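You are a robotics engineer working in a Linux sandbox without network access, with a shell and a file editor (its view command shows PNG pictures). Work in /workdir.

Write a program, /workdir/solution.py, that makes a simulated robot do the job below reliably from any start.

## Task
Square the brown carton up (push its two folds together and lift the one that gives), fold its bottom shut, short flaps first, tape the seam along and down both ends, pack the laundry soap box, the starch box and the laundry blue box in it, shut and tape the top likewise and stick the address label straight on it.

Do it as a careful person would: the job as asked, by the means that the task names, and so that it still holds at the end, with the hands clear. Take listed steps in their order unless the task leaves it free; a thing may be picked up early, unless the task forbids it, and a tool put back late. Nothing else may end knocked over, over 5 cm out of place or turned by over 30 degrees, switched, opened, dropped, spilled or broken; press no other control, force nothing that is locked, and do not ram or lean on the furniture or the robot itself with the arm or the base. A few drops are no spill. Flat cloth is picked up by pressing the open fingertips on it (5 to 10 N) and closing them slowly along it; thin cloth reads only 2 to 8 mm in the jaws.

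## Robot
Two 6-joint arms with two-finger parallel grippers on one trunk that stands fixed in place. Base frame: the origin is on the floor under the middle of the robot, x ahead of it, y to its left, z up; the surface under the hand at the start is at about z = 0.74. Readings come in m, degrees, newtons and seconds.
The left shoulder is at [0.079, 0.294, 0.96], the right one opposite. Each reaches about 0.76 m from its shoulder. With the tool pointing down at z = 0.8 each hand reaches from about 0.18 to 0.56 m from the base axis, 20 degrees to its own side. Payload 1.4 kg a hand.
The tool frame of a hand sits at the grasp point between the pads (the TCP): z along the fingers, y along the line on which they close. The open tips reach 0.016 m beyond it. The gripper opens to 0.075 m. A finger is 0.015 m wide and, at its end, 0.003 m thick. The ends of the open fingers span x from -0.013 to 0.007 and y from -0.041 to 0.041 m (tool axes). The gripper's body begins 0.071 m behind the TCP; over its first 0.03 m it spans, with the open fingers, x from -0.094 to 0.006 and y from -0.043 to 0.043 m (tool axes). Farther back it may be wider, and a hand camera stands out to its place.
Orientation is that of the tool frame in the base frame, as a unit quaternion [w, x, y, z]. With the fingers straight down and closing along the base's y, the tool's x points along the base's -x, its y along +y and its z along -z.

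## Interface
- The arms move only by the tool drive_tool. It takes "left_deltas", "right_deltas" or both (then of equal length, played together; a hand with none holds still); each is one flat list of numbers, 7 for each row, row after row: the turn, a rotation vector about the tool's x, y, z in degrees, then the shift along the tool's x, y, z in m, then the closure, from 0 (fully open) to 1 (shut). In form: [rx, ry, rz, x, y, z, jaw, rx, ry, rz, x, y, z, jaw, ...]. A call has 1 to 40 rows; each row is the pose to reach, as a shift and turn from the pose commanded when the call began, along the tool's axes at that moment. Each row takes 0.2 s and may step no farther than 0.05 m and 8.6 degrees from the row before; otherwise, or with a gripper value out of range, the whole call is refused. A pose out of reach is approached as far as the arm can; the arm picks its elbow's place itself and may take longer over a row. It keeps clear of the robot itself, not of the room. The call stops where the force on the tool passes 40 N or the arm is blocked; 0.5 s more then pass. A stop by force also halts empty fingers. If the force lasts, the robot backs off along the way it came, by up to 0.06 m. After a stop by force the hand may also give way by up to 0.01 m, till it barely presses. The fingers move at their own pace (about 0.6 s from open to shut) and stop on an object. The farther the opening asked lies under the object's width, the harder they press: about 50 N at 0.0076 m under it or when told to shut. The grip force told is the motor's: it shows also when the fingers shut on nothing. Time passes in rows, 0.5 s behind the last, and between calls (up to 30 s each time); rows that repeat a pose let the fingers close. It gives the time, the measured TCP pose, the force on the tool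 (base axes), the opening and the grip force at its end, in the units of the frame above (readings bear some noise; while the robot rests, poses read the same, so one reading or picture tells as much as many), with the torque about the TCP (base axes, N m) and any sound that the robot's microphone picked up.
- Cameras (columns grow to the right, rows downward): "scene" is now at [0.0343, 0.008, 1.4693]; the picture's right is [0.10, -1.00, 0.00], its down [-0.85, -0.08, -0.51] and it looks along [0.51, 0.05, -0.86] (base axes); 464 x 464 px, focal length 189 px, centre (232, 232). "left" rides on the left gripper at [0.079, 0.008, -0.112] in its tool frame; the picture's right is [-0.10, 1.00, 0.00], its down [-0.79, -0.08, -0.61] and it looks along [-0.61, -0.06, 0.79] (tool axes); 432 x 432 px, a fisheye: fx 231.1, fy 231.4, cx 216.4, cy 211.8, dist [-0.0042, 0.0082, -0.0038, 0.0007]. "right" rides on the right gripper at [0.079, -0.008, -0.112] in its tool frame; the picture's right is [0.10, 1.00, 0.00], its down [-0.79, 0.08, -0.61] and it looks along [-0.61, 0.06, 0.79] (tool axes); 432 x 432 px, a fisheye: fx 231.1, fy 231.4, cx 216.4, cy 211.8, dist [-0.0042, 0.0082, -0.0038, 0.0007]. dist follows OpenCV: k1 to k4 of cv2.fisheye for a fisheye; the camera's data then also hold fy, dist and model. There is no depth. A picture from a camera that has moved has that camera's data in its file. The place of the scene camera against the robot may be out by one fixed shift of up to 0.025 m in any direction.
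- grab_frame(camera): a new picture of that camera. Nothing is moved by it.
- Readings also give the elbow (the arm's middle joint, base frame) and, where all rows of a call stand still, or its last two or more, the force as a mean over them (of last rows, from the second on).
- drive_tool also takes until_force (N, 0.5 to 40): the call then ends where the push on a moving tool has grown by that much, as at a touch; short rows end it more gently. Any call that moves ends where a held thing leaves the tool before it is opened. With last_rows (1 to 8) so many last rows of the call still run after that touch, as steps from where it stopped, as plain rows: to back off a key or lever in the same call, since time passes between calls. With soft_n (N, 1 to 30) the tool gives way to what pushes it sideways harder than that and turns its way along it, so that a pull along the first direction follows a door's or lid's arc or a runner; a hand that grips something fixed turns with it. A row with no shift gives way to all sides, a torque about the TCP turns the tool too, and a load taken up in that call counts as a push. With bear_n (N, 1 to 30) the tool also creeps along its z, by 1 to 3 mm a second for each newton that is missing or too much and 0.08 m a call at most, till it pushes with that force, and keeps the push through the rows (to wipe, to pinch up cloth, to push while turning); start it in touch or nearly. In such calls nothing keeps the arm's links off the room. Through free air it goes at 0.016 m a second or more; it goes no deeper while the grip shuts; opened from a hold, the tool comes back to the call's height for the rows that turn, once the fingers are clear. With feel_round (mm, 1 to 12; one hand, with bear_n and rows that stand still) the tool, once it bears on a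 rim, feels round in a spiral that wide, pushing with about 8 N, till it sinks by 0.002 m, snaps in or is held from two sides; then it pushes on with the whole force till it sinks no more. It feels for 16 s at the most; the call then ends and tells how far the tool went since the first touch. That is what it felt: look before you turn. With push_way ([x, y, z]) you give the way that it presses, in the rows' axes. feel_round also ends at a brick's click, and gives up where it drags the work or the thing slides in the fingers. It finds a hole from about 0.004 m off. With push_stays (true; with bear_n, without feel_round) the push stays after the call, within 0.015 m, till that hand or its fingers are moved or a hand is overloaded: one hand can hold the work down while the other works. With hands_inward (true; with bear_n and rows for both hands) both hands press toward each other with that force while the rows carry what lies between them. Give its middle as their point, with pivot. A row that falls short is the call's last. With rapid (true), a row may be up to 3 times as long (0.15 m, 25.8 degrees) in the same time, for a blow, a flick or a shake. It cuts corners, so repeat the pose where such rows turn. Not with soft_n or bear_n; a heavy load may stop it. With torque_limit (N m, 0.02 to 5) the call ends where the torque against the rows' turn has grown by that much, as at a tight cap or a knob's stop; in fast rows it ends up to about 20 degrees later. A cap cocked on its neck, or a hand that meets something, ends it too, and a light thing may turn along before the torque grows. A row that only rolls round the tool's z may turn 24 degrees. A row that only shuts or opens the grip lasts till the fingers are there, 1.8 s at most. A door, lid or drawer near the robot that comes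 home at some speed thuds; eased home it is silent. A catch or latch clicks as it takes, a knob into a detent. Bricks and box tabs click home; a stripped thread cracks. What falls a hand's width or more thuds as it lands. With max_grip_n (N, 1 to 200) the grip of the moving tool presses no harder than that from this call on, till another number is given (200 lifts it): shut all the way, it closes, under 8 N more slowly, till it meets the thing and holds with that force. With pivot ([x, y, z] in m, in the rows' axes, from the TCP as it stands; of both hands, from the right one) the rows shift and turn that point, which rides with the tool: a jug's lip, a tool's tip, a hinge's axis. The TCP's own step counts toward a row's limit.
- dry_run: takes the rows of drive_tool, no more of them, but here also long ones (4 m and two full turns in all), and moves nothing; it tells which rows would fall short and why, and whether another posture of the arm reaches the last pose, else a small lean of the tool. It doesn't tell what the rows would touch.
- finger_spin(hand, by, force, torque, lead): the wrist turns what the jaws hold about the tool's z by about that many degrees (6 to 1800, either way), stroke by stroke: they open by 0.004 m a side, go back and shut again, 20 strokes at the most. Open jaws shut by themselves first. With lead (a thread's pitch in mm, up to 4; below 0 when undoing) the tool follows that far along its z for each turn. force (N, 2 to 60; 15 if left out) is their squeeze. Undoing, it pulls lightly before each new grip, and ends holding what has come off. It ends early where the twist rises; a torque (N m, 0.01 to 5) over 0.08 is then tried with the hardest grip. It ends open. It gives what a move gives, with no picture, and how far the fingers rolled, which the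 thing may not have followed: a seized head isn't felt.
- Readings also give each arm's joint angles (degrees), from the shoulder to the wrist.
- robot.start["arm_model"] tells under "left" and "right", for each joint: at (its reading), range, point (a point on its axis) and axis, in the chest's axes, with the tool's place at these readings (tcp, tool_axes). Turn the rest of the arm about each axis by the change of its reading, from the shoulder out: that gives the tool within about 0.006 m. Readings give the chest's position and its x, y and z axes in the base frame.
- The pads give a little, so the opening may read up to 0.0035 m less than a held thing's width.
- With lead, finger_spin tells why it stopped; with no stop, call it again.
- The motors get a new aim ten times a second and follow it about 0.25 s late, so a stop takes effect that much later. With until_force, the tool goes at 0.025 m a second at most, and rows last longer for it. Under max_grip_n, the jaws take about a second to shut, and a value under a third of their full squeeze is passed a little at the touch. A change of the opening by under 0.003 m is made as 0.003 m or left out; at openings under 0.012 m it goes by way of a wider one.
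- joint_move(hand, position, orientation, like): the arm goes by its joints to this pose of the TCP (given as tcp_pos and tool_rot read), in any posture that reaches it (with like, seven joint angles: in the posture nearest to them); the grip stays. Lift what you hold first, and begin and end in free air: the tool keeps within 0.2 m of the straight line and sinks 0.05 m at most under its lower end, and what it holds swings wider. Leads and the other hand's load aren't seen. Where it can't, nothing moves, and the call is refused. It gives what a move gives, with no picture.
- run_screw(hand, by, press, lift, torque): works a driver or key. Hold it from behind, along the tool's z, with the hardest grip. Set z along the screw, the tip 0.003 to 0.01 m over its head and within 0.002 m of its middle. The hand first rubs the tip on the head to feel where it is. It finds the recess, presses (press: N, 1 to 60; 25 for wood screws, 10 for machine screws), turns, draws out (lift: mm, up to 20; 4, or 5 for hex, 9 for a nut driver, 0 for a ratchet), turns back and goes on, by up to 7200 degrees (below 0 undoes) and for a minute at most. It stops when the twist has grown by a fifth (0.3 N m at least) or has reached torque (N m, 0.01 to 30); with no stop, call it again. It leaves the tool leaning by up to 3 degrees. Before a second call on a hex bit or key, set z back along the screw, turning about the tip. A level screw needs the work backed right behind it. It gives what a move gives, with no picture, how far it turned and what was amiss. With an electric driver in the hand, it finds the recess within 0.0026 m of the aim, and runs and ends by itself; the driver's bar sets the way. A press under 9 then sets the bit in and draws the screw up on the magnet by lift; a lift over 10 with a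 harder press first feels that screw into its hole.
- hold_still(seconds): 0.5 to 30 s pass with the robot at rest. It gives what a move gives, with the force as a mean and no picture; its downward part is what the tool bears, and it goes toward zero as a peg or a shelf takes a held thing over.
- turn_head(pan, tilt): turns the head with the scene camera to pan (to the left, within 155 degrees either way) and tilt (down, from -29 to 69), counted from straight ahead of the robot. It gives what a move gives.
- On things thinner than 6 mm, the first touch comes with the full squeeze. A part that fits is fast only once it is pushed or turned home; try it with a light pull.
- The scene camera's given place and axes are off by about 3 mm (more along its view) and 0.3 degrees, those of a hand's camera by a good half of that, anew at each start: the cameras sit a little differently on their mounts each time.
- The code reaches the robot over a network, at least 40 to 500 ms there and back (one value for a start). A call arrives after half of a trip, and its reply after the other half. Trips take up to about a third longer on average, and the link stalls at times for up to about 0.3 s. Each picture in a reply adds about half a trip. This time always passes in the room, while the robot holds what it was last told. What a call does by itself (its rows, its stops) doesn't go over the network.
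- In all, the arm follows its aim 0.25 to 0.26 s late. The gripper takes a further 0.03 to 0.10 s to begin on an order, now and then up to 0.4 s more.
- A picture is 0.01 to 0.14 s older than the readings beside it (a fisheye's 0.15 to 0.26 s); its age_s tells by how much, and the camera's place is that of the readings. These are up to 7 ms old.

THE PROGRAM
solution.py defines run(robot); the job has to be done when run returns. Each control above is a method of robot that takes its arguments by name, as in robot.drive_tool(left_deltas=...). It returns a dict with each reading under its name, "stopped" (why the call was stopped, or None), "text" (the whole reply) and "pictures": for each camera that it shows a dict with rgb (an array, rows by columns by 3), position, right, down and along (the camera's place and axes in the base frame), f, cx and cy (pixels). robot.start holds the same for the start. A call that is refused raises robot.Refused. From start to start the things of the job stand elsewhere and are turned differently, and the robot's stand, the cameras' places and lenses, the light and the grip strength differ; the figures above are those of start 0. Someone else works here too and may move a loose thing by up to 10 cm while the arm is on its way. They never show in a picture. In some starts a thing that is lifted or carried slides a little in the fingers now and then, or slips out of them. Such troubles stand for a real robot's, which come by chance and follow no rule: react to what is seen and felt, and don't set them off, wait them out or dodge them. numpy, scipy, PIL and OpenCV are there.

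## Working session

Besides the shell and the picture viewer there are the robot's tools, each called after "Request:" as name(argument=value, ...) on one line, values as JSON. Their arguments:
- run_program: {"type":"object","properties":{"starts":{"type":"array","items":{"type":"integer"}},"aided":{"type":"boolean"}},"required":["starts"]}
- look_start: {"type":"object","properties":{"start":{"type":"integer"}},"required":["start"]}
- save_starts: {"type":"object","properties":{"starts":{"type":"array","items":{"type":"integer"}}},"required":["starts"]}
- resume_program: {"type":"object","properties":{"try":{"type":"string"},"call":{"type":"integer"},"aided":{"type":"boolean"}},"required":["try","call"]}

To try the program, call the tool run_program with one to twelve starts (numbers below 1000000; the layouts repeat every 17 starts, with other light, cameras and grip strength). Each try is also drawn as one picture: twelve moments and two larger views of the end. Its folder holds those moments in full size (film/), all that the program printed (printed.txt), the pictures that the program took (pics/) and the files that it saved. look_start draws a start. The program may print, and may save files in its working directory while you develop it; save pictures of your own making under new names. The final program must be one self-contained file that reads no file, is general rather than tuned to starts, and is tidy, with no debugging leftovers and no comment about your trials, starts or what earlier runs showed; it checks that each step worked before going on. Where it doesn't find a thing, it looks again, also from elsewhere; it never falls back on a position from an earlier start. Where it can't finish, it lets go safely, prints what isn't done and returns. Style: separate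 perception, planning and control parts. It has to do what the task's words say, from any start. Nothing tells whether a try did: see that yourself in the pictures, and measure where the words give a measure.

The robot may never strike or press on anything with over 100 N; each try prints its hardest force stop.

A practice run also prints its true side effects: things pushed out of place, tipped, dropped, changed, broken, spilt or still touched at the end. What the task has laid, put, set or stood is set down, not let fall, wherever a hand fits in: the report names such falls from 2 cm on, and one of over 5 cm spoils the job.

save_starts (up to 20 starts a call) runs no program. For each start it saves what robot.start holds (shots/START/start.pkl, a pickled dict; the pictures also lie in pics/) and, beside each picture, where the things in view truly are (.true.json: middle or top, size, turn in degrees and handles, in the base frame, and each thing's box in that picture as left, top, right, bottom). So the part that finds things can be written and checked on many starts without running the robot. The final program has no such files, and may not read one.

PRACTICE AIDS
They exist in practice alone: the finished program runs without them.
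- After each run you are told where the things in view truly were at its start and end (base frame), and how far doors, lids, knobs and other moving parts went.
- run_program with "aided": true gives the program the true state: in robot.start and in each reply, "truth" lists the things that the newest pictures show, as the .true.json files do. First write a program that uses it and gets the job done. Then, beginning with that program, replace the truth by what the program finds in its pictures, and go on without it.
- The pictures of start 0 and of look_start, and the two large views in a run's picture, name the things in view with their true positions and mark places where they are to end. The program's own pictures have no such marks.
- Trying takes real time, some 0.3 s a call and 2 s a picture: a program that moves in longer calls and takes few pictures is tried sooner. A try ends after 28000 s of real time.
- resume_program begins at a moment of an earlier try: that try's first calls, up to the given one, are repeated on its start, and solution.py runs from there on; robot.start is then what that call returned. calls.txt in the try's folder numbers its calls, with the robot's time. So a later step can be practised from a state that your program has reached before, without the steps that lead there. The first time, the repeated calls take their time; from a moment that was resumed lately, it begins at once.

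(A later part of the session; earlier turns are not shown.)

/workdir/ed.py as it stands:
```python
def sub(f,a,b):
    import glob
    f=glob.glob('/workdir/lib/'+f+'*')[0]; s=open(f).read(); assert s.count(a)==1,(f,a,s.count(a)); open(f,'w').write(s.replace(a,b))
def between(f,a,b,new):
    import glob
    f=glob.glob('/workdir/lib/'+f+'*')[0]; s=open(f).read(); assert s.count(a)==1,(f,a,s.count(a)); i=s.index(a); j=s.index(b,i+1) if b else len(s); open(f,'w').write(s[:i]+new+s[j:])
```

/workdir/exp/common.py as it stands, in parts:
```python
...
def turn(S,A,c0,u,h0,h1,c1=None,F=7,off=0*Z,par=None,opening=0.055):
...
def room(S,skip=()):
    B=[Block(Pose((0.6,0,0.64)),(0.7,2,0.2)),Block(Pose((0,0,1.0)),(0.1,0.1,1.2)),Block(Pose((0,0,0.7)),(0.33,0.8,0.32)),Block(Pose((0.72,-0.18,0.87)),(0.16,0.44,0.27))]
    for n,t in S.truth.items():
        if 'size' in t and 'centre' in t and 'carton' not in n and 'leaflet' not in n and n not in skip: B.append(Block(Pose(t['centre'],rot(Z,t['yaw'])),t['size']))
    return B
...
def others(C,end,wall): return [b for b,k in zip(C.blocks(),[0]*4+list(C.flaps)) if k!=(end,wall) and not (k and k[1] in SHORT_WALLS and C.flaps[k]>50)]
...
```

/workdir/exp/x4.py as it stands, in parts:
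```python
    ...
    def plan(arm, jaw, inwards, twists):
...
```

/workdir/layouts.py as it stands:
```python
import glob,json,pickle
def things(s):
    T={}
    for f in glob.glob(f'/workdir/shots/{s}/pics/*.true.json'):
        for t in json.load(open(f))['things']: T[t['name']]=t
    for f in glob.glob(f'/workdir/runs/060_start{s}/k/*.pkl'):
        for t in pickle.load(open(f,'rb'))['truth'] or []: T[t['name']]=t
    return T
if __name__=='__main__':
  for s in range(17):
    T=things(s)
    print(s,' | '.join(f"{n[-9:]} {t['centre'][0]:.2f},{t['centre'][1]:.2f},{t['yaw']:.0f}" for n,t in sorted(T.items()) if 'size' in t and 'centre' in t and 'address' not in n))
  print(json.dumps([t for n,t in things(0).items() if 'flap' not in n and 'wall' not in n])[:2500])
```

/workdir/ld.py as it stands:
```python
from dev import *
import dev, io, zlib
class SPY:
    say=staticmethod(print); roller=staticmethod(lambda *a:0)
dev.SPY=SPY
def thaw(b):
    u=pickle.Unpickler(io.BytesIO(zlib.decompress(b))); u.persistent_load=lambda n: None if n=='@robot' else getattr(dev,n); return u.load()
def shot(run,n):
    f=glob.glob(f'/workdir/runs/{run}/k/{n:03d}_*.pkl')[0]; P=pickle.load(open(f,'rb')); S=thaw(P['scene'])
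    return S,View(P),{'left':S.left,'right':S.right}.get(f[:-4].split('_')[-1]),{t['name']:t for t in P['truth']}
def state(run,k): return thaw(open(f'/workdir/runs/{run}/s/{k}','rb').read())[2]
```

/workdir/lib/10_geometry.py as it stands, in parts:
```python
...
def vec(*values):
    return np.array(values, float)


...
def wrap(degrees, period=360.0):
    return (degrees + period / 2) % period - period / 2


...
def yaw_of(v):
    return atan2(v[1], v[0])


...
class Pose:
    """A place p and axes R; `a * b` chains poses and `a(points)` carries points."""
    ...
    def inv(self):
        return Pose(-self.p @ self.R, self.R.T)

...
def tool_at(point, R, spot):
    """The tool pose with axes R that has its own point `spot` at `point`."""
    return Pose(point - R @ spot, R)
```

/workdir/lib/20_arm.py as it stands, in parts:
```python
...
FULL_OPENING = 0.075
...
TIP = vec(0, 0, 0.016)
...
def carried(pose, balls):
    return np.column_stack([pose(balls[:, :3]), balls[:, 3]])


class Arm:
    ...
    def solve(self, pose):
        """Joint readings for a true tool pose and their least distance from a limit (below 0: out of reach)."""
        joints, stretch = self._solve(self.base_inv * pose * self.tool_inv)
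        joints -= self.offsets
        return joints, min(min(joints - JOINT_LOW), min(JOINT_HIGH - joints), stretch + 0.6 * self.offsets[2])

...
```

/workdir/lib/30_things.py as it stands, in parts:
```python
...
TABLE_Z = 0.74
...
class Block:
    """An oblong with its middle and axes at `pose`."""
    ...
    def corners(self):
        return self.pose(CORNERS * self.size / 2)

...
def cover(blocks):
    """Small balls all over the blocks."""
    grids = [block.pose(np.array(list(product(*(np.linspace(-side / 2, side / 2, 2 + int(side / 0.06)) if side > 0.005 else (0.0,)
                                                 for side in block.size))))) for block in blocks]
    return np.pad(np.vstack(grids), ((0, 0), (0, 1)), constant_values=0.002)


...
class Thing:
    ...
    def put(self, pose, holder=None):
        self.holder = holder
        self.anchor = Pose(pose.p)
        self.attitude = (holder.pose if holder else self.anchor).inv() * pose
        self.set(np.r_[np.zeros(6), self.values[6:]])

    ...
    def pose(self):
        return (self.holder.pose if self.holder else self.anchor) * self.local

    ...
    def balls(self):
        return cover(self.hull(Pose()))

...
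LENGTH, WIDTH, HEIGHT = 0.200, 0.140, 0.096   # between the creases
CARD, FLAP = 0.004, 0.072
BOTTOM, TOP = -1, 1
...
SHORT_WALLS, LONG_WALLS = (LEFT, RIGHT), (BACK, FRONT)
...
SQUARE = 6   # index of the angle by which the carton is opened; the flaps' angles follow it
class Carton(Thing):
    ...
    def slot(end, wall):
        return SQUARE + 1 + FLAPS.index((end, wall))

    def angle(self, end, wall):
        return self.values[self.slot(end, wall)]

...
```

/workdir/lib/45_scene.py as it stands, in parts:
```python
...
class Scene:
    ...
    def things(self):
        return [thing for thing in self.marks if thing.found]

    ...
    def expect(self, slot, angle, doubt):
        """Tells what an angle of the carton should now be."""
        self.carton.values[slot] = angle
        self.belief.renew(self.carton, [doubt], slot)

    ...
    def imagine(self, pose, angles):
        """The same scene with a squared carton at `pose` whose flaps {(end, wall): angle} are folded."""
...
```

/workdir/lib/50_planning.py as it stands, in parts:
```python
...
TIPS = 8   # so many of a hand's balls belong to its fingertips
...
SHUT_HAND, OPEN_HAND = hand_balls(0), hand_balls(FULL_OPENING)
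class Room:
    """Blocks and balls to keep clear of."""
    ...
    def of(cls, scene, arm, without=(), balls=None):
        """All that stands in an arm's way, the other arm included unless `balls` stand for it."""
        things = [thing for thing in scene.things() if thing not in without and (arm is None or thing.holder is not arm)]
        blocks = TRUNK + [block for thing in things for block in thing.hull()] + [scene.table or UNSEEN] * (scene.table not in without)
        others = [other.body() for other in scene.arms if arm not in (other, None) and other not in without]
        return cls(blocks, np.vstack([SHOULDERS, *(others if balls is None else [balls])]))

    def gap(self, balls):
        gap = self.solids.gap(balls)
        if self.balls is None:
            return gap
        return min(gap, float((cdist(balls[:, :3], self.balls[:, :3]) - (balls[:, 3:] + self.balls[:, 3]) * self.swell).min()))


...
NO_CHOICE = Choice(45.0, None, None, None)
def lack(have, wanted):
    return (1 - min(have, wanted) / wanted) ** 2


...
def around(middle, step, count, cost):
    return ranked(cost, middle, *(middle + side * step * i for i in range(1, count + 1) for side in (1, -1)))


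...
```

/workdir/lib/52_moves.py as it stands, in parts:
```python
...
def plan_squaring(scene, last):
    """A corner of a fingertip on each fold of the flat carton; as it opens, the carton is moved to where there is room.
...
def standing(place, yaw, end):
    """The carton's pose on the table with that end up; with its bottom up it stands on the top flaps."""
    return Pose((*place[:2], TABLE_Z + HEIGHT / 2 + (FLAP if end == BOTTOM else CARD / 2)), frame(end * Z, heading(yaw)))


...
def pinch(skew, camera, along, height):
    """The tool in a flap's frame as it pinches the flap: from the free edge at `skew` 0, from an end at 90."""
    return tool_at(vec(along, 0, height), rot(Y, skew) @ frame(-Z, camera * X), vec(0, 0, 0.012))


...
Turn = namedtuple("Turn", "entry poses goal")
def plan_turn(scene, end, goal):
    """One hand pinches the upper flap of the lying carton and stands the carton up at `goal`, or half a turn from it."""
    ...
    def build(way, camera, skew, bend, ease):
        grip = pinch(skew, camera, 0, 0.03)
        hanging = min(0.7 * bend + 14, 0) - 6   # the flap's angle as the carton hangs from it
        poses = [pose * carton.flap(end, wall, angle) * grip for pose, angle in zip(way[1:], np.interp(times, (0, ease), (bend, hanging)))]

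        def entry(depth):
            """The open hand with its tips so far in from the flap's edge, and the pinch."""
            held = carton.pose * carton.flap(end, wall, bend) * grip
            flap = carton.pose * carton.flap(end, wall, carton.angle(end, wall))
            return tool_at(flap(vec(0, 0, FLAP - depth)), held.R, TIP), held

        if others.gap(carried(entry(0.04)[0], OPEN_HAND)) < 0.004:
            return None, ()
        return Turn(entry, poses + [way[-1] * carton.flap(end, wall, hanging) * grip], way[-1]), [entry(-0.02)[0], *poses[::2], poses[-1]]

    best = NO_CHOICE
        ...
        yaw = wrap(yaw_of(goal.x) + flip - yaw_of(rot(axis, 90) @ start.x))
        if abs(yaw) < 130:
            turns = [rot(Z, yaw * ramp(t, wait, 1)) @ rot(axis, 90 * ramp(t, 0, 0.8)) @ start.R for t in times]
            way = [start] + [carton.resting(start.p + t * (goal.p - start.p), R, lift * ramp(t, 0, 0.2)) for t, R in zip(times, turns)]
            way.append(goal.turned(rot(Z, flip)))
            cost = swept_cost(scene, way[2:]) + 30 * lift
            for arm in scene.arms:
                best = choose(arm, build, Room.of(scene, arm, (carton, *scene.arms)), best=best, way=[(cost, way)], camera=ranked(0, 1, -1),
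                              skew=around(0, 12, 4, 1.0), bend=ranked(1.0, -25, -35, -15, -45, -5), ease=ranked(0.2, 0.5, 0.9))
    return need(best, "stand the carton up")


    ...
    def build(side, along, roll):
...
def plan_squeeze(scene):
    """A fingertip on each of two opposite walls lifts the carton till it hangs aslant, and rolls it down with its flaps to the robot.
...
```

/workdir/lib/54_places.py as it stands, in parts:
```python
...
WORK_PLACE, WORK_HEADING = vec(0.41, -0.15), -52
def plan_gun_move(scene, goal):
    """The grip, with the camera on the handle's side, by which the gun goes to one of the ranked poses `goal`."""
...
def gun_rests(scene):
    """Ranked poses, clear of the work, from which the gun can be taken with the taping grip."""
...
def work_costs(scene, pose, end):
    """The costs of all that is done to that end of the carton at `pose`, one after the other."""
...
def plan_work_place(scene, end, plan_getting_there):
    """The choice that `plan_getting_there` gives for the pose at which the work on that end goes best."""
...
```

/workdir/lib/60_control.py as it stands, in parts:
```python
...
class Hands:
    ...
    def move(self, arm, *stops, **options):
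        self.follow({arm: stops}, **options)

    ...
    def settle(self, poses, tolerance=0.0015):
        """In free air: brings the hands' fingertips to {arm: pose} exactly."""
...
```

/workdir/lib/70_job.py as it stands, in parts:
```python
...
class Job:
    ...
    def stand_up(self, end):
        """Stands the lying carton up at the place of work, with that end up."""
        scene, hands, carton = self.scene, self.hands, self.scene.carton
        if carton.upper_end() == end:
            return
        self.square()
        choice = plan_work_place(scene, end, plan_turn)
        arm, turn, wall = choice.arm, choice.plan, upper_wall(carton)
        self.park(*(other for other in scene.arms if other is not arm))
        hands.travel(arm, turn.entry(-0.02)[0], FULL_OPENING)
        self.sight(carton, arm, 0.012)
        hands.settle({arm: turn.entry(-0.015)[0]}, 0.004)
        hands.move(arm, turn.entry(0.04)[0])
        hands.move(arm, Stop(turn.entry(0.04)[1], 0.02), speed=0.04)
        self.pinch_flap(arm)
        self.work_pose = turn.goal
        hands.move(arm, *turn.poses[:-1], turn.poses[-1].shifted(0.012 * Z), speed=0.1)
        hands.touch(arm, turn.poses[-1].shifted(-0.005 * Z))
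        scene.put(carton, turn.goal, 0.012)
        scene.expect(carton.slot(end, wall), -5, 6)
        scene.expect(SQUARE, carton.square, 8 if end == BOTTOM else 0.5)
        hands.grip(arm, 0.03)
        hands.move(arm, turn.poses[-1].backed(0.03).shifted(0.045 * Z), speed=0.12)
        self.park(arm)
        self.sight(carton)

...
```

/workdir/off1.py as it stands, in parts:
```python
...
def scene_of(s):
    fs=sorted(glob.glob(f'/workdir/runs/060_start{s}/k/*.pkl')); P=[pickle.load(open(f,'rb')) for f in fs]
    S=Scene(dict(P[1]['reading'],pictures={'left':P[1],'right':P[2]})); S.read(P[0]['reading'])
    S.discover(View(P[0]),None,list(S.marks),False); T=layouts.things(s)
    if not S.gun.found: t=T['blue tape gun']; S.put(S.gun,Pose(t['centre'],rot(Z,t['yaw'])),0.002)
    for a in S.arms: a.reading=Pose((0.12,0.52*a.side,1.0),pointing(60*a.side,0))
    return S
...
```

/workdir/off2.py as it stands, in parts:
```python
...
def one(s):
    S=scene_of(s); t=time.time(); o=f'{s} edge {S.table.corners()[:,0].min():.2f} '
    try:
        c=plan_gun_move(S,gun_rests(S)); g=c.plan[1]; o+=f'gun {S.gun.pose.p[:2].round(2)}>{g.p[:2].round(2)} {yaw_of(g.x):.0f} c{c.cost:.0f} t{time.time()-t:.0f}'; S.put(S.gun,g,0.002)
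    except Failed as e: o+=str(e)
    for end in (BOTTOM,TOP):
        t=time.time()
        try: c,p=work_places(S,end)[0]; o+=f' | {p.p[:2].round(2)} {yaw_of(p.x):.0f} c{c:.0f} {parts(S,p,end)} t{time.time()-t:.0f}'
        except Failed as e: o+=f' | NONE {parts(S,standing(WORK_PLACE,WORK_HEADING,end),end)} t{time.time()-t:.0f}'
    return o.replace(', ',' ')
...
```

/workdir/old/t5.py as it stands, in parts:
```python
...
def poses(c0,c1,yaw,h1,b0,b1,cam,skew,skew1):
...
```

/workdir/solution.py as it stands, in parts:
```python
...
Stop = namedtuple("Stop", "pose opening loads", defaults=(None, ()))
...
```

```bash
cd /workdir; cat off1.py | head -40; cat > /tmp/a.py <<'E'
import sys,time; sys.path.insert(0,'/workdir')
from ld import *
import dev
J=state('086_start4',3); S=J.scene
log=[]
def choose(arm,build,room,near=None,hand=SHUT_HAND,best=NO_CHOICE,**ranges):
    for option in product(*ranges.values()):
        v=dict(zip(ranges,[x for _,x in option])); plan,poses=build(**v)
        if plan is None: continue
        sol=[arm.solve(p) for p in poses]; m=[s[1] for s in sol]; k=int(np.argmin(m))
        g=room.gap(np.vstack([arm.balls(s[0],hand) for s in sol])) if min(m)>-10 else -1
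        log.append((round(min(m),1),k,round(g,3),arm.name,round(sum(c for c,_ in option),1),{a:b for a,b in v.items() if a!='way'},round(yaw_of(v['way'][-1].x)),sol[k][0].round(0)))
    return best
dev.choose=choose
try: plan_turn(S,BOTTOM,standing(WORK_PLACE,WORK_HEADING,BOTTOM))
except Failed: pass
print(len(log))
for a in ('left','right'):
  for l in sorted([l for l in log if l[3]==a],key=lambda l:-l[0])[:7]: print(*l)
E
python3 /tmp/a.py; grep -a "plan_work_place\|# goal" runs/085*/log.txt | cut -c6-140
```

```text
from dev import *
import layouts
def scene_of(s):
    fs=sorted(glob.glob(f'/workdir/runs/060_start{s}/k/*.pkl')); P=[pickle.load(open(f,'rb')) for f in fs]
    S=Scene(dict(P[1]['reading'],pictures={'left':P[1],'right':P[2]})); S.read(P[0]['reading'])
    S.discover(View(P[0]),None,list(S.marks),False); T=layouts.things(s)
    if not S.gun.found: t=T['blue tape gun']; S.put(S.gun,Pose(t['centre'],rot(Z,t['yaw'])),0.002)
    for a in S.arms: a.reading=Pose((0.12,0.52*a.side,1.0),pointing(60*a.side,0))
    return S
if __name__=='__main__':
  for s in range(12):
    S=scene_of(s); t=time.time(); tb=S.table; near=tb.corners()[:,0].min()
    try:
        l,r,slide=plan_squaring(S,148); slide=slide.round(2); print(s,f'edge {near:.2f} c',S.carton.pose.p[:2].round(2),round(yaw_of(S.carton.pose.z)),slide,'L',round(l.cost,1),list(l.values.values()),'R',round(r.cost,1),list(r.values.values()),round(time.time()-t,1))
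    except Failed as e: print(s,e)
1584
-8.4 4 -0.008 left 11.9 {'camera': 1, 'skew': 48, 'bend': -5, 'ease': 0.9} 128 [ 50.  63.  14.  54.  91. -20.]
-8.8 4 0.029 left 10.7 {'camera': 1, 'skew': 48, 'bend': -15, 'ease': 0.5} 128 [ 50.  63.  14.  55.  91. -19.]
-8.8 4 -0.008 left 11.7 {'camera': 1, 'skew': 48, 'bend': -5, 'ease': 0.5} 128 [ 50.  63.  14.  55.  91. -19.]
-9.3 4 -0.008 left 13.6 {'camera': 1, 'skew': 48, 'bend': -5, 'ease': 0.9} 128 [ 49.  63.  14.  54.  88. -23.]
-9.8 4 0.029 left 12.4 {'camera': 1, 'skew': 48, 'bend': -15, 'ease': 0.5} 128 [ 49.  63.  14.  55.  87. -23.]
-9.8 4 -0.008 left 13.4 {'camera': 1, 'skew': 48, 'bend': -5, 'ease': 0.5} 128 [ 49.  63.  14.  55.  87. -23.]
-12.5 4 -1 left 10.9 {'camera': 1, 'skew': 48, 'bend': -15, 'ease': 0.9} 128 [ 49.  63.  14.  55.  88. -18.]
-12.4 5 -1 right 10.7 {'camera': 1, 'skew': 48, 'bend': -15, 'ease': 0.5} 128 [ 31.  57.  28. 100. 138.  91.]
-18.3 5 -1 right 10.9 {'camera': 1, 'skew': 48, 'bend': -15, 'ease': 0.9} 128 [ 32.  62.  18. 106. 138.  91.]
-21.5 5 -1 right 12.4 {'camera': 1, 'skew': 48, 'bend': -15, 'ease': 0.5} 128 [ 31.  65.  13. 110. 138.  94.]
-21.6 5 -1 right 7.7 {'camera': -1, 'skew': 12, 'bend': -15, 'ease': 0.5} 128 [ 29.  63.  13. 110. 103. -90.]
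-21.8 5 -1 right 8.7 {'camera': 1, 'skew': 36, 'bend': -25, 'ease': 0.5} 128 [ 28.  64.  13. 110. 126.  87.]
-21.8 5 -1 right 9.4 {'camera': -1, 'skew': 12, 'bend': -15, 'ease': 0.5} 128 [ 29.  64.  13. 110. 102. -89.]
-22.3 5 -1 right 7.9 {'camera': -1, 'skew': 12, 'bend': -15, 'ease': 0.9} 128 [ 29.  64.  13. 110. 103. -90.]
085_start0/log.txt:44 # goal [ 0.41 -0.15  0.86] 128
085_start0/log.txt:44 # plan_work_place left c24.8 camera=1 skew=48 bend=-25 ease=0.5 (3s)
085_start4/log.txt:46 # goal [ 0.41 -0.23  0.86] 120
085_start4/log.txt:46 # plan_work_place right c35.7 camera=-1 skew=24 bend=-35 ease=0.5 (16s)
085_start4/log.txt:63 # goal [ 0.41 -0.23  0.86] 120
085_start4/log.txt:63 # plan_work_place right c37.2 camera=1 skew=48 bend=-25 ease=0.5 (17s)
085_start4/log.txt:75 # goal [ 0.41 -0.23  0.86] 120
085_start4/log.txt:75 # plan_work_place right c35.8 camera=1 skew=48 bend=-25 ease=0.5 (14s)
085_start4/log.txt:87 # goal [ 0.41 -0.23  0.86] 120
085_start4/log.txt:87 # plan_work_place right c35.8 camera=1 skew=48 bend=-25 ease=0.5 (14s)
085_start4/log.txt:99 # goal [ 0.41 -0.23  0.86] 120
085_start4/log.txt:99 # plan_work_place right c35.5 camera=1 skew=48 bend=-25 ease=0.5 (14s)
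085_start5/log.txt:45 # goal [ 0.41 -0.15  0.86] 128
085_start5/log.txt:45 # plan_work_place left c23.3 camera=1 skew=48 bend=-25 ease=0.5 (3s)
085_start5/log.txt:216 # goal [ 0.47 -0.23  0.79] 128
085_start5/log.txt:216 # plan_work_place right c56.0 camera=-1 skew=12 bend=-35 ease=0.5 (13s)
```

```bash
cd /workdir; cat > e_.py <<'E'
from ed import *
sub('52','''        grip = pinch(skew, camera, 0, 0.03)
''','''        height = np.interp(abs(skew), (36, 60), (0.035, 0.054))
        grip = pinch(skew, camera, 0, height)
''')
sub('52','''        def entry(depth):
            """The open hand with its tips so far in from the flap's edge, and the pinch."""
            held = carton.pose * carton.flap(end, wall, bend) * grip
            flap = carton.pose * carton.flap(end, wall, carton.angle(end, wall))
            return tool_at(flap(vec(0, 0, FLAP - depth)), held.R, TIP), held

        if others.gap(carried(entry(0.04)[0], OPEN_HAND)) < 0.004:
            return None, ()
        return Turn(entry, poses + [way[-1] * carton.flap(end, wall, hanging) * grip], way[-1]), [entry(-0.02)[0], *poses[::2], poses[-1]]
''','''        def entry(reach=height):
            """The open hand with its tips so far from the flap's crease, and the pinch."""
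            held = carton.pose * carton.flap(end, wall, bend) * grip
            flap = carton.pose * carton.flap(end, wall, carton.angle(end, wall))
            return tool_at(flap(reach * Z), held.R, TIP), held

        if others.gap(carried(entry()[0], OPEN_HAND)) < 0.006:
            return None, ()
        return Turn(entry, poses + [way[-1] * carton.flap(end, wall, hanging) * grip], way[-1]), [entry(FLAP + 0.025)[0], *poses[::2], poses[-1]]
''')
sub('52','skew=around(0, 12, 4, 1.0)','skew=around(0, 12, 6, 0.8)')
sub('70','''turn.entry(-0.02)[0], FULL_OPENING)''','''turn.entry(FLAP + 0.025)[0], FULL_OPENING)''')
sub('70','''        hands.settle({arm: turn.entry(-0.015)[0]}, 0.004)
        hands.move(arm, turn.entry(0.04)[0])
        hands.move(arm, Stop(turn.entry(0.04)[1], 0.02), speed=0.04)
''','''        hands.settle({arm: turn.entry(FLAP + 0.02)[0]}, 0.003)
        hands.move(arm, turn.entry()[0])
        hands.move(arm, Stop(turn.entry()[1], 0.02), speed=0.04)
''')
E
python3 e_.py; cat > /tmp/b.py <<'E'
import sys,time; sys.path.insert(0,'/workdir')
from off1 import *
def one(s):
    S=scene_of(s); c=S.carton; out=f'{s} flat {c.pose.p[:2].round(2)} {yaw_of(c.pose.z):.0f}'
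    l,r,shift=plan_squaring(S,137); out+=f' sq {l.cost:.0f},{r.cost:.0f} {shift.round(2)}'
    S.put(c,c.pose*Pose(shift+0.005*X),0.008); S.expect(SQUARE,80,7); t=time.time()
    try:
        ch=plan_work_place(S,BOTTOM,plan_turn); g=ch.plan.goal; own=plan_turn(S,BOTTOM,g).cost
        out+=f" | {ch.arm.name} c{ch.cost:.0f} own {own:.0f} {[v for k,v in ch.values.items() if k!='way']} goal {g.p[:2].round(2)} {wrap(yaw_of(g.x),180):.0f} {time.time()-t:.0f}s"
    except Failed as e: out+=str(e)
    return out
from multiprocessing import Pool
for o in Pool(2).imap(one,range(12)): print(o,flush=True)
E
OMP_NUM_THREADS=1 python3 /tmp/b.py; python3 /tmp/a.py | head -5
```

```text
0 flat [ 0.44 -0.08] 2 sq 0,1 [-0.03  0.    0.  ] | left c23 own 4 [1, 48, -25, 0.5] goal [ 0.41 -0.15] -52 3s
1 flat [ 0.55 -0.12] -32 sq 25,0 [-0.09  0.    0.03] | right c32 own 2 [-1, -24, -25, 0.5] goal [ 0.47 -0.19] -52 7s
2 flat [ 0.46 -0.29] -3 sq 2,0 [-0.09  0.   -0.03] | left c89 own 34 [1, 72, -25, 0.5] goal [ 0.47 -0.19] -52 26s
3 flat [ 0.4  -0.17] 29 sq 0,9 [-0.    0.    0.03] | left c24 own 5 [1, 60, -25, 0.5] goal [ 0.41 -0.15] -52 4s
4 flat [ 0.47 -0.18] 6 sq 4,14 [-0.06  0.    0.  ] | left c37 own 6 [1, 72, -25, 0.5] goal [ 0.41 -0.23] -52 17s
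5 flat [ 0.42 -0.11] 34 sq 1,1 [-0.  0.  0.] | left c24 own 5 [1, 60, -25, 0.5] goal [ 0.41 -0.15] -52 4s
6 flat [ 0.53 -0.15] -34 sq 20,0 [-0.06  0.    0.  ] | right c23 own 2 [-1, -12, -25, 0.5] goal [ 0.41 -0.19] -52 5s
7 flat [ 0.41 -0.13] 15 sq 3,6 [-0.03  0.    0.  ] | left c25 own 5 [1, 48, -35, 0.5] goal [ 0.41 -0.15] -52 5s
8 flat [ 0.45 -0.18] 20 sq 1,43 [-0.03  0.    0.  ] | left c40 own 6 [1, 72, -25, 0.5] goal [ 0.41 -0.23] -60 18s
9 flat [ 0.38 -0.04] -13 sq 2,9 [-0.09  0.    0.06] | right c20 own 3 [-1, -12, -25, 0.5] goal [ 0.38 -0.15] -52 6s
10 flat [0.32 0.01] 25 sq 10,0 [-0.12  0.    0.03] | left c25 own 7 [1, 48, -45, 0.5] goal [ 0.38 -0.15] -52 10s
11 flat [ 0.54 -0.09] -39 sq 2,0 [-0.03  0.    0.  ] | right c32 own 2 [-1, -24, -25, 0.5] goal [ 0.47 -0.19] -52 7s
2064
47.4 0 0.04 left 12.5 {'camera': 1, 'skew': 72, 'bend': -45, 'ease': 0.5} 128 [ 65.  49.  95. -41.  91. -45.]
47.4 0 0.04 left 14.2 {'camera': 1, 'skew': 72, 'bend': -45, 'ease': 0.5} 128 [ 65.  49.  95. -41.  91. -45.]
46.8 3 0.04 left 12.7 {'camera': 1, 'skew': 72, 'bend': -45, 'ease': 0.9} 128 [ 47.  40.  64.   5.  74. -14.]
44.3 3 0.04 left 8.5 {'camera': 1, 'skew': 72, 'bend': -45, 'ease': 0.5} 128 [ 49.  38.  63.   7.  78. -21.]
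```

```bash
cd /workdir; cat > /tmp/b.py <<'E'
import sys,time; sys.path.insert(0,'/workdir')
from off1 import *
def one(s):
    S=scene_of(s); c=S.carton; out=f'{s} '+' '.join(f"{t.name.split()[-2 if 'box' in t.name else -1]}({t.pose.p[0]*100:.0f},{t.pose.p[1]*100:.0f})" for t in S.things())+f' edge {S.table.corners()[:,0].min():.2f}'
    S.put(S.gun,plan_gun_move(S,gun_rests(S)).plan[1],0.003)
    l,r,shift=plan_squaring(S,137); out+=f'\n   sq {l.cost:.0f},{r.cost:.0f} {shift.round(2)}'
    S.put(c,c.pose*Pose(shift+0.005*X),0.008); S.expect(SQUARE,80,7); t=time.time()
    for end in (BOTTOM,TOP):
      try:
        ch=plan_work_place(S,end,plan_turn); g=ch.plan.goal; own=plan_turn(S,end,g).cost
        out+=f"\n   {ch.arm.name} c{ch.cost:.0f} own {own:.0f} {[v for k,v in ch.values.items() if k!='way']} goal {g.p[:2].round(2)} {wrap(yaw_of(g.x),180):.0f} {time.time()-t:.0f}s "+str([round(float(x)) for x in work_costs(S,g,end)])
        if end==BOTTOM:
            S.put(c,g,0.003); S.expect(SQUARE,90,1)
            for w in range(4): S.expect(c.slot(BOTTOM,w),90,1)
            way,ch=plan_squeeze(S); S.put(c,way[-1],0.003); t=time.time()
      except Failed as e: out+=str(e); break
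    return out
from multiprocessing import Pool
for o in Pool(2).imap(one,[int(a) for a in sys.argv[1:]] or range(12)): print(o,flush=True)
E
OMP_NUM_THREADS=1 python3 /tmp/b.py
```

```text
0 leaflet(72,-12) gun(49,-45) carton(44,-8) feeder(52,23) soap(35,18) starch(53,10) blue(34,27) edge 0.27
   sq 0,0 [-0.03  0.    0.  ]
   left c23 own 4 [1, 48, -25, 0.5] goal [ 0.41 -0.15] -52 3s [0, 2, 2, 9, 2, 1, 3]
   left c54 own 4 [1, 48, -25, 0.5] goal [ 0.47 -0.15] -52 14s [0, 2, 2, 14, 1, 1, 2, 10, 2, 15]
1 leaflet(80,-20) gun(50,-46) carton(55,-12) feeder(61,14) soap(38,26) starch(36,-3) blue(44,16) edge 0.29
   sq 25,0 [-0.09  0.    0.03]
   right c33 own 2 [-1, -24, -25, 0.5] goal [ 0.47 -0.19] -52 9s [0, 2, 4, 11, 1, 6, 5]
   left c47 own 5 [1, 60, -25, 0.5] goal [ 0.44 -0.23] -60 15s [0, 2, 4, 9, 1, 1, 0, 7, 2, 14]
2 leaflet(83,-26) gun(54,-65) carton(46,-29) feeder(58,-9) soap(46,16) starch(41,-6) blue(68,5) edge 0.33
   sq 2,1 [-0.09  0.   -0.03]
   left c89 own 34 [1, 72, -25, 0.5] goal [ 0.47 -0.19] -52 26s [0, 2, 4, 11, 6, 1, 6]
   right c88 own 28 [-1, -36, -45, 0.5] goal [ 0.47 -0.23] -60 23s [0, 2, 12, 9, 1, 1, 0, 8, 3, 14]
3 leaflet(78,-20) gun(46,-51) carton(40,-17) feeder(62,12) soap(42,11) starch(38,26) blue(31,14) edge 0.24
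   sq 0,2 [-0.    0.    0.03]
   left c24 own 5 [1, 60, -25, 0.5] goal [ 0.41 -0.15] -52 4s [0, 2, 2, 9, 2, 1, 3]
   left c52 own 4 [1, 48, -25, 0.5] goal [ 0.47 -0.15] -52 11s [0, 2, 2, 14, 1, 1, 0, 10, 2, 15]
4 leaflet(77,-26) gun(49,-49) carton(47,-18) feeder(61,16) soap(38,27) starch(48,7) blue(47,-2) edge 0.27
   sq 4,1 [-0.06  0.    0.  ]
   left c37 own 6 [1, 72, -25, 0.5] goal [ 0.41 -0.23] -52 15s [0, 2, 1, 10, 5, 2, 10]
   left c51 own 6 [1, 60, -35, 0.5] goal [ 0.44 -0.23] -60 22s [0, 2, 4, 9, 1, 1, 2, 7, 2, 14]
5 leaflet(81,-18) gun(48,-51) carton(42,-11) feeder(61,7) soap(33,10) starch(48,14) blue(40,12) edge 0.27
   sq 1,1 [-0.  0.  0.]
   left c24 own 5 [1, 60, -25, 0.5] goal [ 0.41 -0.15] -52 4s [0, 2, 2, 9, 2, 1, 4]
   left c52 own 4 [1, 48, -25, 0.5] goal [ 0.47 -0.15] -52 13s [0, 2, 2, 14, 1, 1, 0, 10, 2, 15]
6 leaflet(76,-34) gun(45,-54) carton(53,-15) feeder(60,9) soap(32,1) starch(47,7) blue(34,21) edge 0.24
   sq 20,0 [-0.06  0.    0.  ]
   right c23 own 2 [-1, -12, -25, 0.5] goal [ 0.41 -0.19] -52 5s [0, 2, 1, 9, 1, 3, 4]
   left c49 own 6 [1, 60, -35, 0.5] goal [ 0.44 -0.23] -60 17s [0, 2, 4, 9, 1, 1, 1, 7, 2, 14]
7 leaflet(77,-28) gun(45,-51) carton(41,-13) feeder(59,6) soap(35,6) starch(46,7) blue(39,21) edge 0.24
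   sq 3,0 [-0.03  0.    0.  ]
   left c25 own 5 [1, 48, -35, 0.5] goal [ 0.41 -0.15] -52 5s [0, 2, 2, 9, 2, 1, 4]
   left c53 own 5 [1, 60, -25, 0.5] goal [ 0.47 -0.19] -52 13s [0, 2, 2, 9, 3, 1, 2, 10, 6, 12]
8 leaflet(78,-30) gun(50,-52) carton(45,-18) feeder(63,5) soap(42,-0) starch(36,10) blue(47,18) edge 0.28
   sq 1,2 [-0.03  0.    0.  ]
   left c40 own 6 [1, 72, -25, 0.5] goal [ 0.41 -0.23] -60 18s [0, 2, 6, 9, 2, 1, 12]
   left c49 own 5 [1, 60, -25, 0.5] goal [ 0.44 -0.23] -60 16s [0, 2, 4, 9, 1, 1, 2, 7, 2, 14]
9 leaflet(65,-11) gun(38,-40) carton(38,-4) feeder(53,22) soap(33,20) starch(30,38) blue(45,11) edge 0.17
   sq 3,2 [-0.03  0.    0.03]
   right c20 own 3 [-1, -12, -25, 0.5] goal [ 0.38 -0.15] -52 4s [0, 2, 1, 9, 1, 1, 3]
   left c80 own 5 [1, 60, -25, 0.5] goal [ 0.38 -0.27] -68 12s [0, 2, 6, 34, 1, 1, 3, 6, 1, 17]
10 leaflet(68,-10) gun(37,-41) carton(32,1) feeder(49,23) soap(24,20) starch(34,22) blue(27,35) edge 0.16
   sq 10,0 [-0.12  0.    0.03]
   left c24 own 7 [1, 48, -45, 0.5] goal [ 0.38 -0.15] -52 10s [0, 2, 1, 9, 1, 1, 3]
   left c56 own 4 [1, 48, -25, 0.5] goal [ 0.44 -0.19] -60 10s [0, 2, 8, 13, 0, 1, 1, 6, 1, 18]
11 leaflet(80,-12) gun(55,-49) carton(54,-9) feeder(67,19) soap(48,24) starch(40,12) blue(37,21) edge 0.33
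   sq 2,0 [-0.03  0.    0.  ]
   right c32 own 2 [-1, -24, -25, 0.5] goal [ 0.47 -0.19] -52 7s [0, 2, 4, 11, 1, 6, 5]
   left c52 own 5 [1, 60, -25, 0.5] goal [ 0.47 -0.19] -52 15s [0, 2, 2, 9, 1, 3, 1, 10, 6, 12]
```

```bash
cd /workdir; cat > /tmp/c.py <<'E'
import sys,time; sys.path.insert(0,'/workdir')
from off1 import *
S=scene_of(int(sys.argv[1])); c=S.carton; end=int(sys.argv[2])
S.put(S.gun,plan_gun_move(S,gun_rests(S)).plan[1],0.003)
l,r,shift=plan_squaring(S,137); S.put(c,c.pose*Pose(shift+0.005*X),0.008); S.expect(SQUARE,80,7)
room=Room.of(S,None,(c,S.table))
def one(a):
    x,y,h=a; pose=standing(vec(x,y),h,end); out=[]
    edge=-(np.abs(S.table.pose.inv()(Block(pose,(LENGTH,WIDTH,0.1)).corners())[:,:2])-S.table.size[:2]/2).max()
    g=room.gap(cover([Block(Pose((*pose.p[:2], TABLE_Z + 0.03), pose.R), (LENGTH, WIDTH, 0))]))
    if g<0 or edge<-0.03: return None
    try:
        for k in work_costs(S,pose,end): out.append(round(float(k)))
        if end<0: out.append(('turn',round(plan_turn(S,end,pose).cost)))
    except Failed as e: out.append(str(e))
    return f'{a} edge {edge*1000:.0f} gap {g*1000:.0f} {out}'
from multiprocessing import Pool
for o in Pool(2).imap(one,list(product(*eval(sys.argv[3])))):
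    if o: print(o,flush=True)
E
OMP_NUM_THREADS=1 python3 /tmp/c.py 2 -1 "(0.41,0.44,0.47),(-0.23,-0.27,-0.31),(-44,-60,-76)"; echo; OMP_NUM_THREADS=1 python3 /tmp/c.py 9 1 "(0.38,0.41,0.44),(-0.15,-0.21,-0.27),(-52,-68)"
```

```text
(0.41, -0.23, -76) edge -18 gap 25 [0, 2, 'no hand can press on the carton']
(0.41, -0.27, -76) edge -18 gap 64 [0, 2, 'no hand can press on the carton']
(0.41, -0.31, -76) edge -18 gap 86 [0, 2, 'no hand can press on the carton']
(0.44, -0.23, -44) edge -16 gap 7 [0, 2, 1, 'no hand can press a long flap down']
(0.44, -0.23, -60) edge -7 gap 25 [0, 2, 22, 9, 1, 3, 3, 'no hand can stand the carton up']
(0.44, -0.23, -76) edge 12 gap 32 [0, 2, 'no hand can press on the carton']
(0.44, -0.27, -44) edge -16 gap 47 [3, 2, 1, 'no hand can press a long flap down']
(0.44, -0.27, -60) edge -6 gap 56 [0, 2, 10, 10, 2, 6, 7, 'no hand can stand the carton up']
(0.44, -0.27, -76) edge 12 gap 50 [0, 2, 'no hand can press on the carton']
(0.44, -0.31, -44) edge -16 gap 87 [6, 2, 2, 'no hand can press a long flap down']
(0.44, -0.31, -60) edge -6 gap 83 [0, 2, 8, 17, 5, 9, 'no hand can lay the carton over']
(0.44, -0.31, -76) edge 12 gap 70 [0, 2, 'no hand can press on the carton']
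(0.47, -0.23, -44) edge 14 gap 24 [0, 2, 1, 'no hand can press a long flap down']
(0.47, -0.23, -60) edge 23 gap 34 [0, 2, 'no hand can press on the carton']
(0.47, -0.23, -76) edge 42 gap 18 [0, 2, 'no hand can press on the carton']
(0.47, -0.27, -44) edge 14 gap 56 [2, 2, 2, 'no hand can press a long flap down']
(0.47, -0.27, -60) edge 24 gap 50 [0, 2, 32, 10, 2, 7, 8, 'no hand can stand the carton up']
(0.47, -0.27, -76) edge 42 gap 27 [0, 2, 'no hand can press on the carton']
(0.47, -0.31, -44) edge 14 gap 87 [6, 2, 3, 'no hand can press a long flap down']
(0.47, -0.31, -60) edge 24 gap 67 [0, 2, 20, 19, 5, 14, 'no hand can lay the carton over']
(0.47, -0.31, -76) edge 42 gap 48 [0, 2, 'no hand can press on the carton']

(0.38, -0.15, -52) edge 94 gap 72 [0, 2, 1, 'no hand can pinch a long flap']
(0.38, -0.15, -68) edge 109 gap 83 [0, 2, 31, 'no hand can pinch a long flap']
(0.38, -0.21, -52) edge 94 gap 67 [0, 2, 1, 'no hand can pinch a long flap']
(0.38, -0.21, -68) edge 109 gap 78 [0, 2, 15, 48, 0, 0, 3, 6, 1, 21]
(0.38, -0.27, -52) edge 95 gap 62 [6, 2, 1, 'no hand can pinch a long flap']
(0.38, -0.27, -68) edge 109 gap 80 [0, 2, 6, 34, 1, 1, 3, 6, 1, 17]
(0.41, -0.15, -52) edge 124 gap 45 [0, 2, 1, 'no hand can pinch a long flap']
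(0.41, -0.15, -68) edge 139 gap 55 [0, 2, 'no hand can press on the carton']
(0.41, -0.21, -52) edge 124 gap 40 [0, 2, 1, 'no hand can pinch a long flap']
(0.41, -0.21, -68) edge 139 gap 51 [0, 2, 23, 15, 0, 0, 3, 6, 1, 21]
(0.41, -0.27, -52) edge 125 gap 36 [5, 2, 1, 'no hand can pinch a long flap']
(0.41, -0.27, -68) edge 139 gap 54 [0, 2, 29, 9, 1, 1, 3, 6, 1, 16]
(0.44, -0.15, -52) edge 154 gap 19 [0, 2, 1, 32, 1, 1, 3, 7, 1, 16]
(0.44, -0.15, -68) edge 169 gap 29 [0, 2, 'no hand can press on the carton']
(0.44, -0.21, -52) edge 154 gap 15 [0, 2, 1, 23, 1, 1, 3, 13, 8, 12]
(0.44, -0.21, -68) edge 169 gap 25 [0, 2, 44, 10, 0, 0, 3, 6, 1, 21]
(0.44, -0.27, -52) edge 155 gap 10 [4, 2, 1, 19, 7, 3, 3, 15, 45, 12]
(0.44, -0.27, -68) edge 169 gap 33 [0, 2, 'no hand can press on the carton']
```

```bash
cd /workdir; cat > why.py <<'E'
"""why.py layout end x y heading plan : the best options of the last choose() in that plan, with their parts"""
from off1 import *
import dev
def explain(arm,build,room,near=None,hand=SHUT_HAND,best=NO_CHOICE,**ranges):
    log=[]
    for option in product(*ranges.values()):
        v=dict(zip(ranges,[x for _,x in option])); plan,poses=build(**v)
        if plan is None: continue
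        sol=[arm.solve(p) for p in poses]; m=[s[1] for s in sol]; k=int(np.argmin(m)); B=[arm.balls(s[0],hand) for s in sol]
        gs=[room.gap(b) for b in B]; kg=int(np.argmin(gs)); ng=near.gap(np.vstack([b[TIPS:] for b in B])) if near else 1
        c=sum(c for c,_ in option)+14*lack(min(m),15)+25*lack(min(gs),0.025)+15*lack(ng,0.012)+30*(min(m)<0)
        log.append((c,v,min(m),k,sol[k][0],min(gs),kg,ng,B[kg]))
    for c,v,m,k,j,g,kg,ng,B in sorted(log,key=lambda l:l[0])[:N]:
        b=int(np.argmin([room.gap(x[None]) for x in B]))
        print(f"  {arm.name} c{c:.0f}",{a:np.round(x,3).tolist() for a,x in v.items() if a!='way'},f"margin {m:.0f}@{k} {j.round()} gap {g*1000:.0f}@{kg} ball {b-len(hand)} {B[b].round(2)} {'solid' if room.solids.gap(B)<=g else 'arm'} near {ng*1000:.0f}")
    return real(arm,build,room,near,hand,best,**ranges)
real=dev.choose; N=int(os.environ.get('N',2))
if __name__=='__main__':
    s,end,x,y,h=map(float,sys.argv[1:6]); end=int(end); S=scene_of(int(s)); S.put(S.gun,plan_gun_move(S,gun_rests(S)).plan[1],0.003)
    pose=standing(vec(x,y),h,end); done={(BOTTOM,w):90 for w in range(4) if end==TOP}
    opened=S.imagine(pose,done); half=S.imagine(pose,{**done,**{(end,w):85 for w in SHORT_WALLS}}); shut=S.imagine(pose,{**done,**{(end,w):90 for w in range(4)}})
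    dev.choose=explain
    try: eval(sys.argv[6])
    except Failed as e: print(e)
E
python3 why.py 9 1 0.38 -0.15 -52 "plan_long_flaps(half,end)"; python3 why.py 9 1 0.41 -0.15 -52 "plan_long_flaps(half,end)"; python3 why.py 0 1 0.47 -0.15 -52 "plan_long_flaps(half,end)";  echo; python3 why.py 2 -1 0.47 -0.27 -44 "plan_long_flaps(half,end)"; echo; python3 why.py 2 -1 0.47 -0.23 -60 "plan_anchor(shut,end)"; python3 why.py 0 1 0.47 -0.15 -52 "[plan_packing(opened,b,None,[S.right]) for b in S.boxes]"
```

```text
  left c56 {'skew': 66, 'last': 70} margin 12@0 [ 71.  44. 133. -76. 131. -65.] gap -1@0 ball 8 [0.15 0.04 0.91 0.05] solid near -3
  left c62 {'skew': 42, 'last': 70} margin 24@0 [ 74.  44. 111. -29. 154. -44.] gap 19@0 ball -7 [ 0.18 -0.1   0.91  0.03] solid near -11
no hand can pinch a long flap
  left c55 {'skew': 66, 'last': 70} margin 13@0 [ 66.  45. 130. -75. 126. -66.] gap -1@0 ball 8 [0.18 0.04 0.91 0.05] solid near -3
  left c60 {'skew': 72, 'last': 70} margin 6@0 [ 64.  46. 133. -82. 119. -68.] gap -9@0 ball 8 [0.18 0.05 0.9  0.05] solid near 6
no hand can pinch a long flap
  left c9 {'skew': 72, 'last': 70} margin 11@0 [ 56.  48. 125. -77. 111. -69.] gap 25@0 ball 8 [0.23 0.05 0.9  0.05] solid near 6
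  left c10 {'skew': 78, 'last': 70} margin 5@0 [ 54.  50. 127. -83. 103. -69.] gap 25@0 ball 8 [0.23 0.06 0.89 0.05] solid near 11
  left c3 {'skew': 54, 'last': 74} margin 33@0 [ 31.  53. 106. -52.  35.  63.] gap 40@3 ball 0 [0.1  0.24 1.14 0.06] arm near 9
  left c3 {'skew': 60, 'last': 74} margin 27@0 [ 31.  52. 111. -61.  41.  67.] gap 39@3 ball 0 [0.09 0.25 1.14 0.06] arm near 8
  right c2 {'lean': 10, 'inset': 0.04, 'turn': 0} margin 22@1 [ 19.  30.  75.  66.  87. -19.] gap 21@0 ball -47 [ 0.44 -0.11  0.9   0.01] arm near 13
  right c2 {'lean': 15, 'inset': 0.045, 'turn': 0} margin 29@1 [ 19.  26.  81.  59.  85. -19.] gap 23@0 ball -47 [ 0.44 -0.11  0.9   0.01] arm near 11
  right c0 {'along': 0.025, 'turn': 0, 'lean': 16} margin 22@1 [ 19.  46.  53.  66.  85. -19.] gap 37@0 ball 5 [ 0.38 -0.2   1.15  0.05] arm near 20
  right c1 {'along': 0.025, 'turn': 0, 'lean': 22} margin 34@1 [ 18.  38.  67.  54.  83. -19.] gap 42@0 ball 6 [ 0.39 -0.2   1.14  0.05] arm near 16

  left c4 {'skew': 78, 'last': 70} margin 38@0 [ 66.  51.  95. -50. 123. -68.] gap 44@3 ball 0 [0.12 0.23 1.13 0.06] arm near 11
  left c6 {'skew': 78, 'last': 74} margin 35@0 [ 66.  52.  94. -53. 124. -72.] gap 44@3 ball 0 [0.12 0.23 1.13 0.06] arm near 7
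  left c3 {'skew': 54, 'last': 74} margin 18@2 [ 66.  52.  46.  30. 107.  13.] gap 53@3 ball 0 [0.11 0.17 1.1  0.06] arm near 9
  left c3 {'skew': 60, 'last': 74} margin 41@2 [ 66.  46.  62.  15. 109.  12.] gap 50@3 ball 0 [0.11 0.18 1.11 0.06] arm near 8
  right c3 {'lean': 15, 'inset': 0.045, 'turn': 0} margin 10@1 [  1.  24.  67.  78.  79. -44.] gap 24@0 ball -47 [ 0.44 -0.24  0.97  0.01] arm near 11
  right c5 {'lean': 15, 'inset': 0.04, 'turn': 0} margin 10@1 [  0.  23.  69.  78.  79. -45.] gap 26@0 ball -47 [ 0.44 -0.24  0.97  0.01] arm near 6
  right c116 {'along': 0.025, 'turn': -12, 'lean': 22} margin 19@1 [  4.  34.  57.  69.  79. -28.] gap -28@1 ball 1 [ 0.23 -0.29  1.18  0.07] arm near 14
  right c118 {'along': 0.025, 'turn': -24, 'lean': 22} margin 21@1 [  4.  33.  59.  67.  83. -16.] gap -29@0 ball 4 [ 0.3  -0.29  1.22  0.06] arm near 9
no hand can press a long flap down

  left c51 {'point': [0.484, -0.147, 0.91], 'azimuth': -90, 'tilt': 72, 'roll': 45} margin 34@0 [32. 54. 68.  0. 36. 19.] gap -9@0 ball 4 [0.34 0.12 1.13 0.06] arm near 6
  left c52 {'point': [0.484, -0.147, 0.91], 'azimuth': -110, 'tilt': 72, 'roll': -45} margin 18@0 [  32.   57.   55.   35.   22. -100.] gap -9@0 ball 4 [0.35 0.12 1.13 0.06] arm near 6
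no hand can press on the carton
  right c10 {'turn': 0, 'tilt': -15, 'lean': 7, 'splay': 0, 'swing': 12} margin 26@0 [11. 27. 81. 62. 68. 62.] gap 46@0 ball 0 [ 0.16 -0.28  1.12  0.06] arm near 3
  right c10 {'turn': 180, 'tilt': -15, 'lean': 7, 'splay': 0, 'swing': 12} margin 26@0 [11. 27. 81. 62. 68. 62.] gap 46@0 ball 0 [ 0.16 -0.28  1.12  0.06] arm near 3
  right c2 {'turn': 180, 'tilt': -19, 'lean': 14, 'splay': 5, 'swing': 0} margin 11@0 [  26.   21.   90.   50.  105. -107.] gap 43@0 ball 0 [ 0.14 -0.26  1.13  0.06] arm near 12
  right c2 {'turn': 0, 'tilt': -19, 'lean': 14, 'splay': 5, 'swing': 0} margin 11@0 [  26.   21.   90.   50.  105. -107.] gap 43@0 ball 0 [ 0.14 -0.26  1.13  0.06] arm near 12
  right c15 {'turn': 0, 'tilt': -11, 'lean': 8, 'splay': 5, 'swing': 12} margin 16@0 [  23.   29.   73.   72.  100. -100.] gap 47@0 ball 0 [ 0.16 -0.26  1.12  0.06] arm near 1
  right c15 {'turn': 180, 'tilt': -11, 'lean': 8, 'splay': 5, 'swing': 12} margin 16@0 [  23.   29.   73.   72.  100. -100.] gap 47@0 ball 0 [ 0.16 -0.26  1.12  0.06] arm near 1
```

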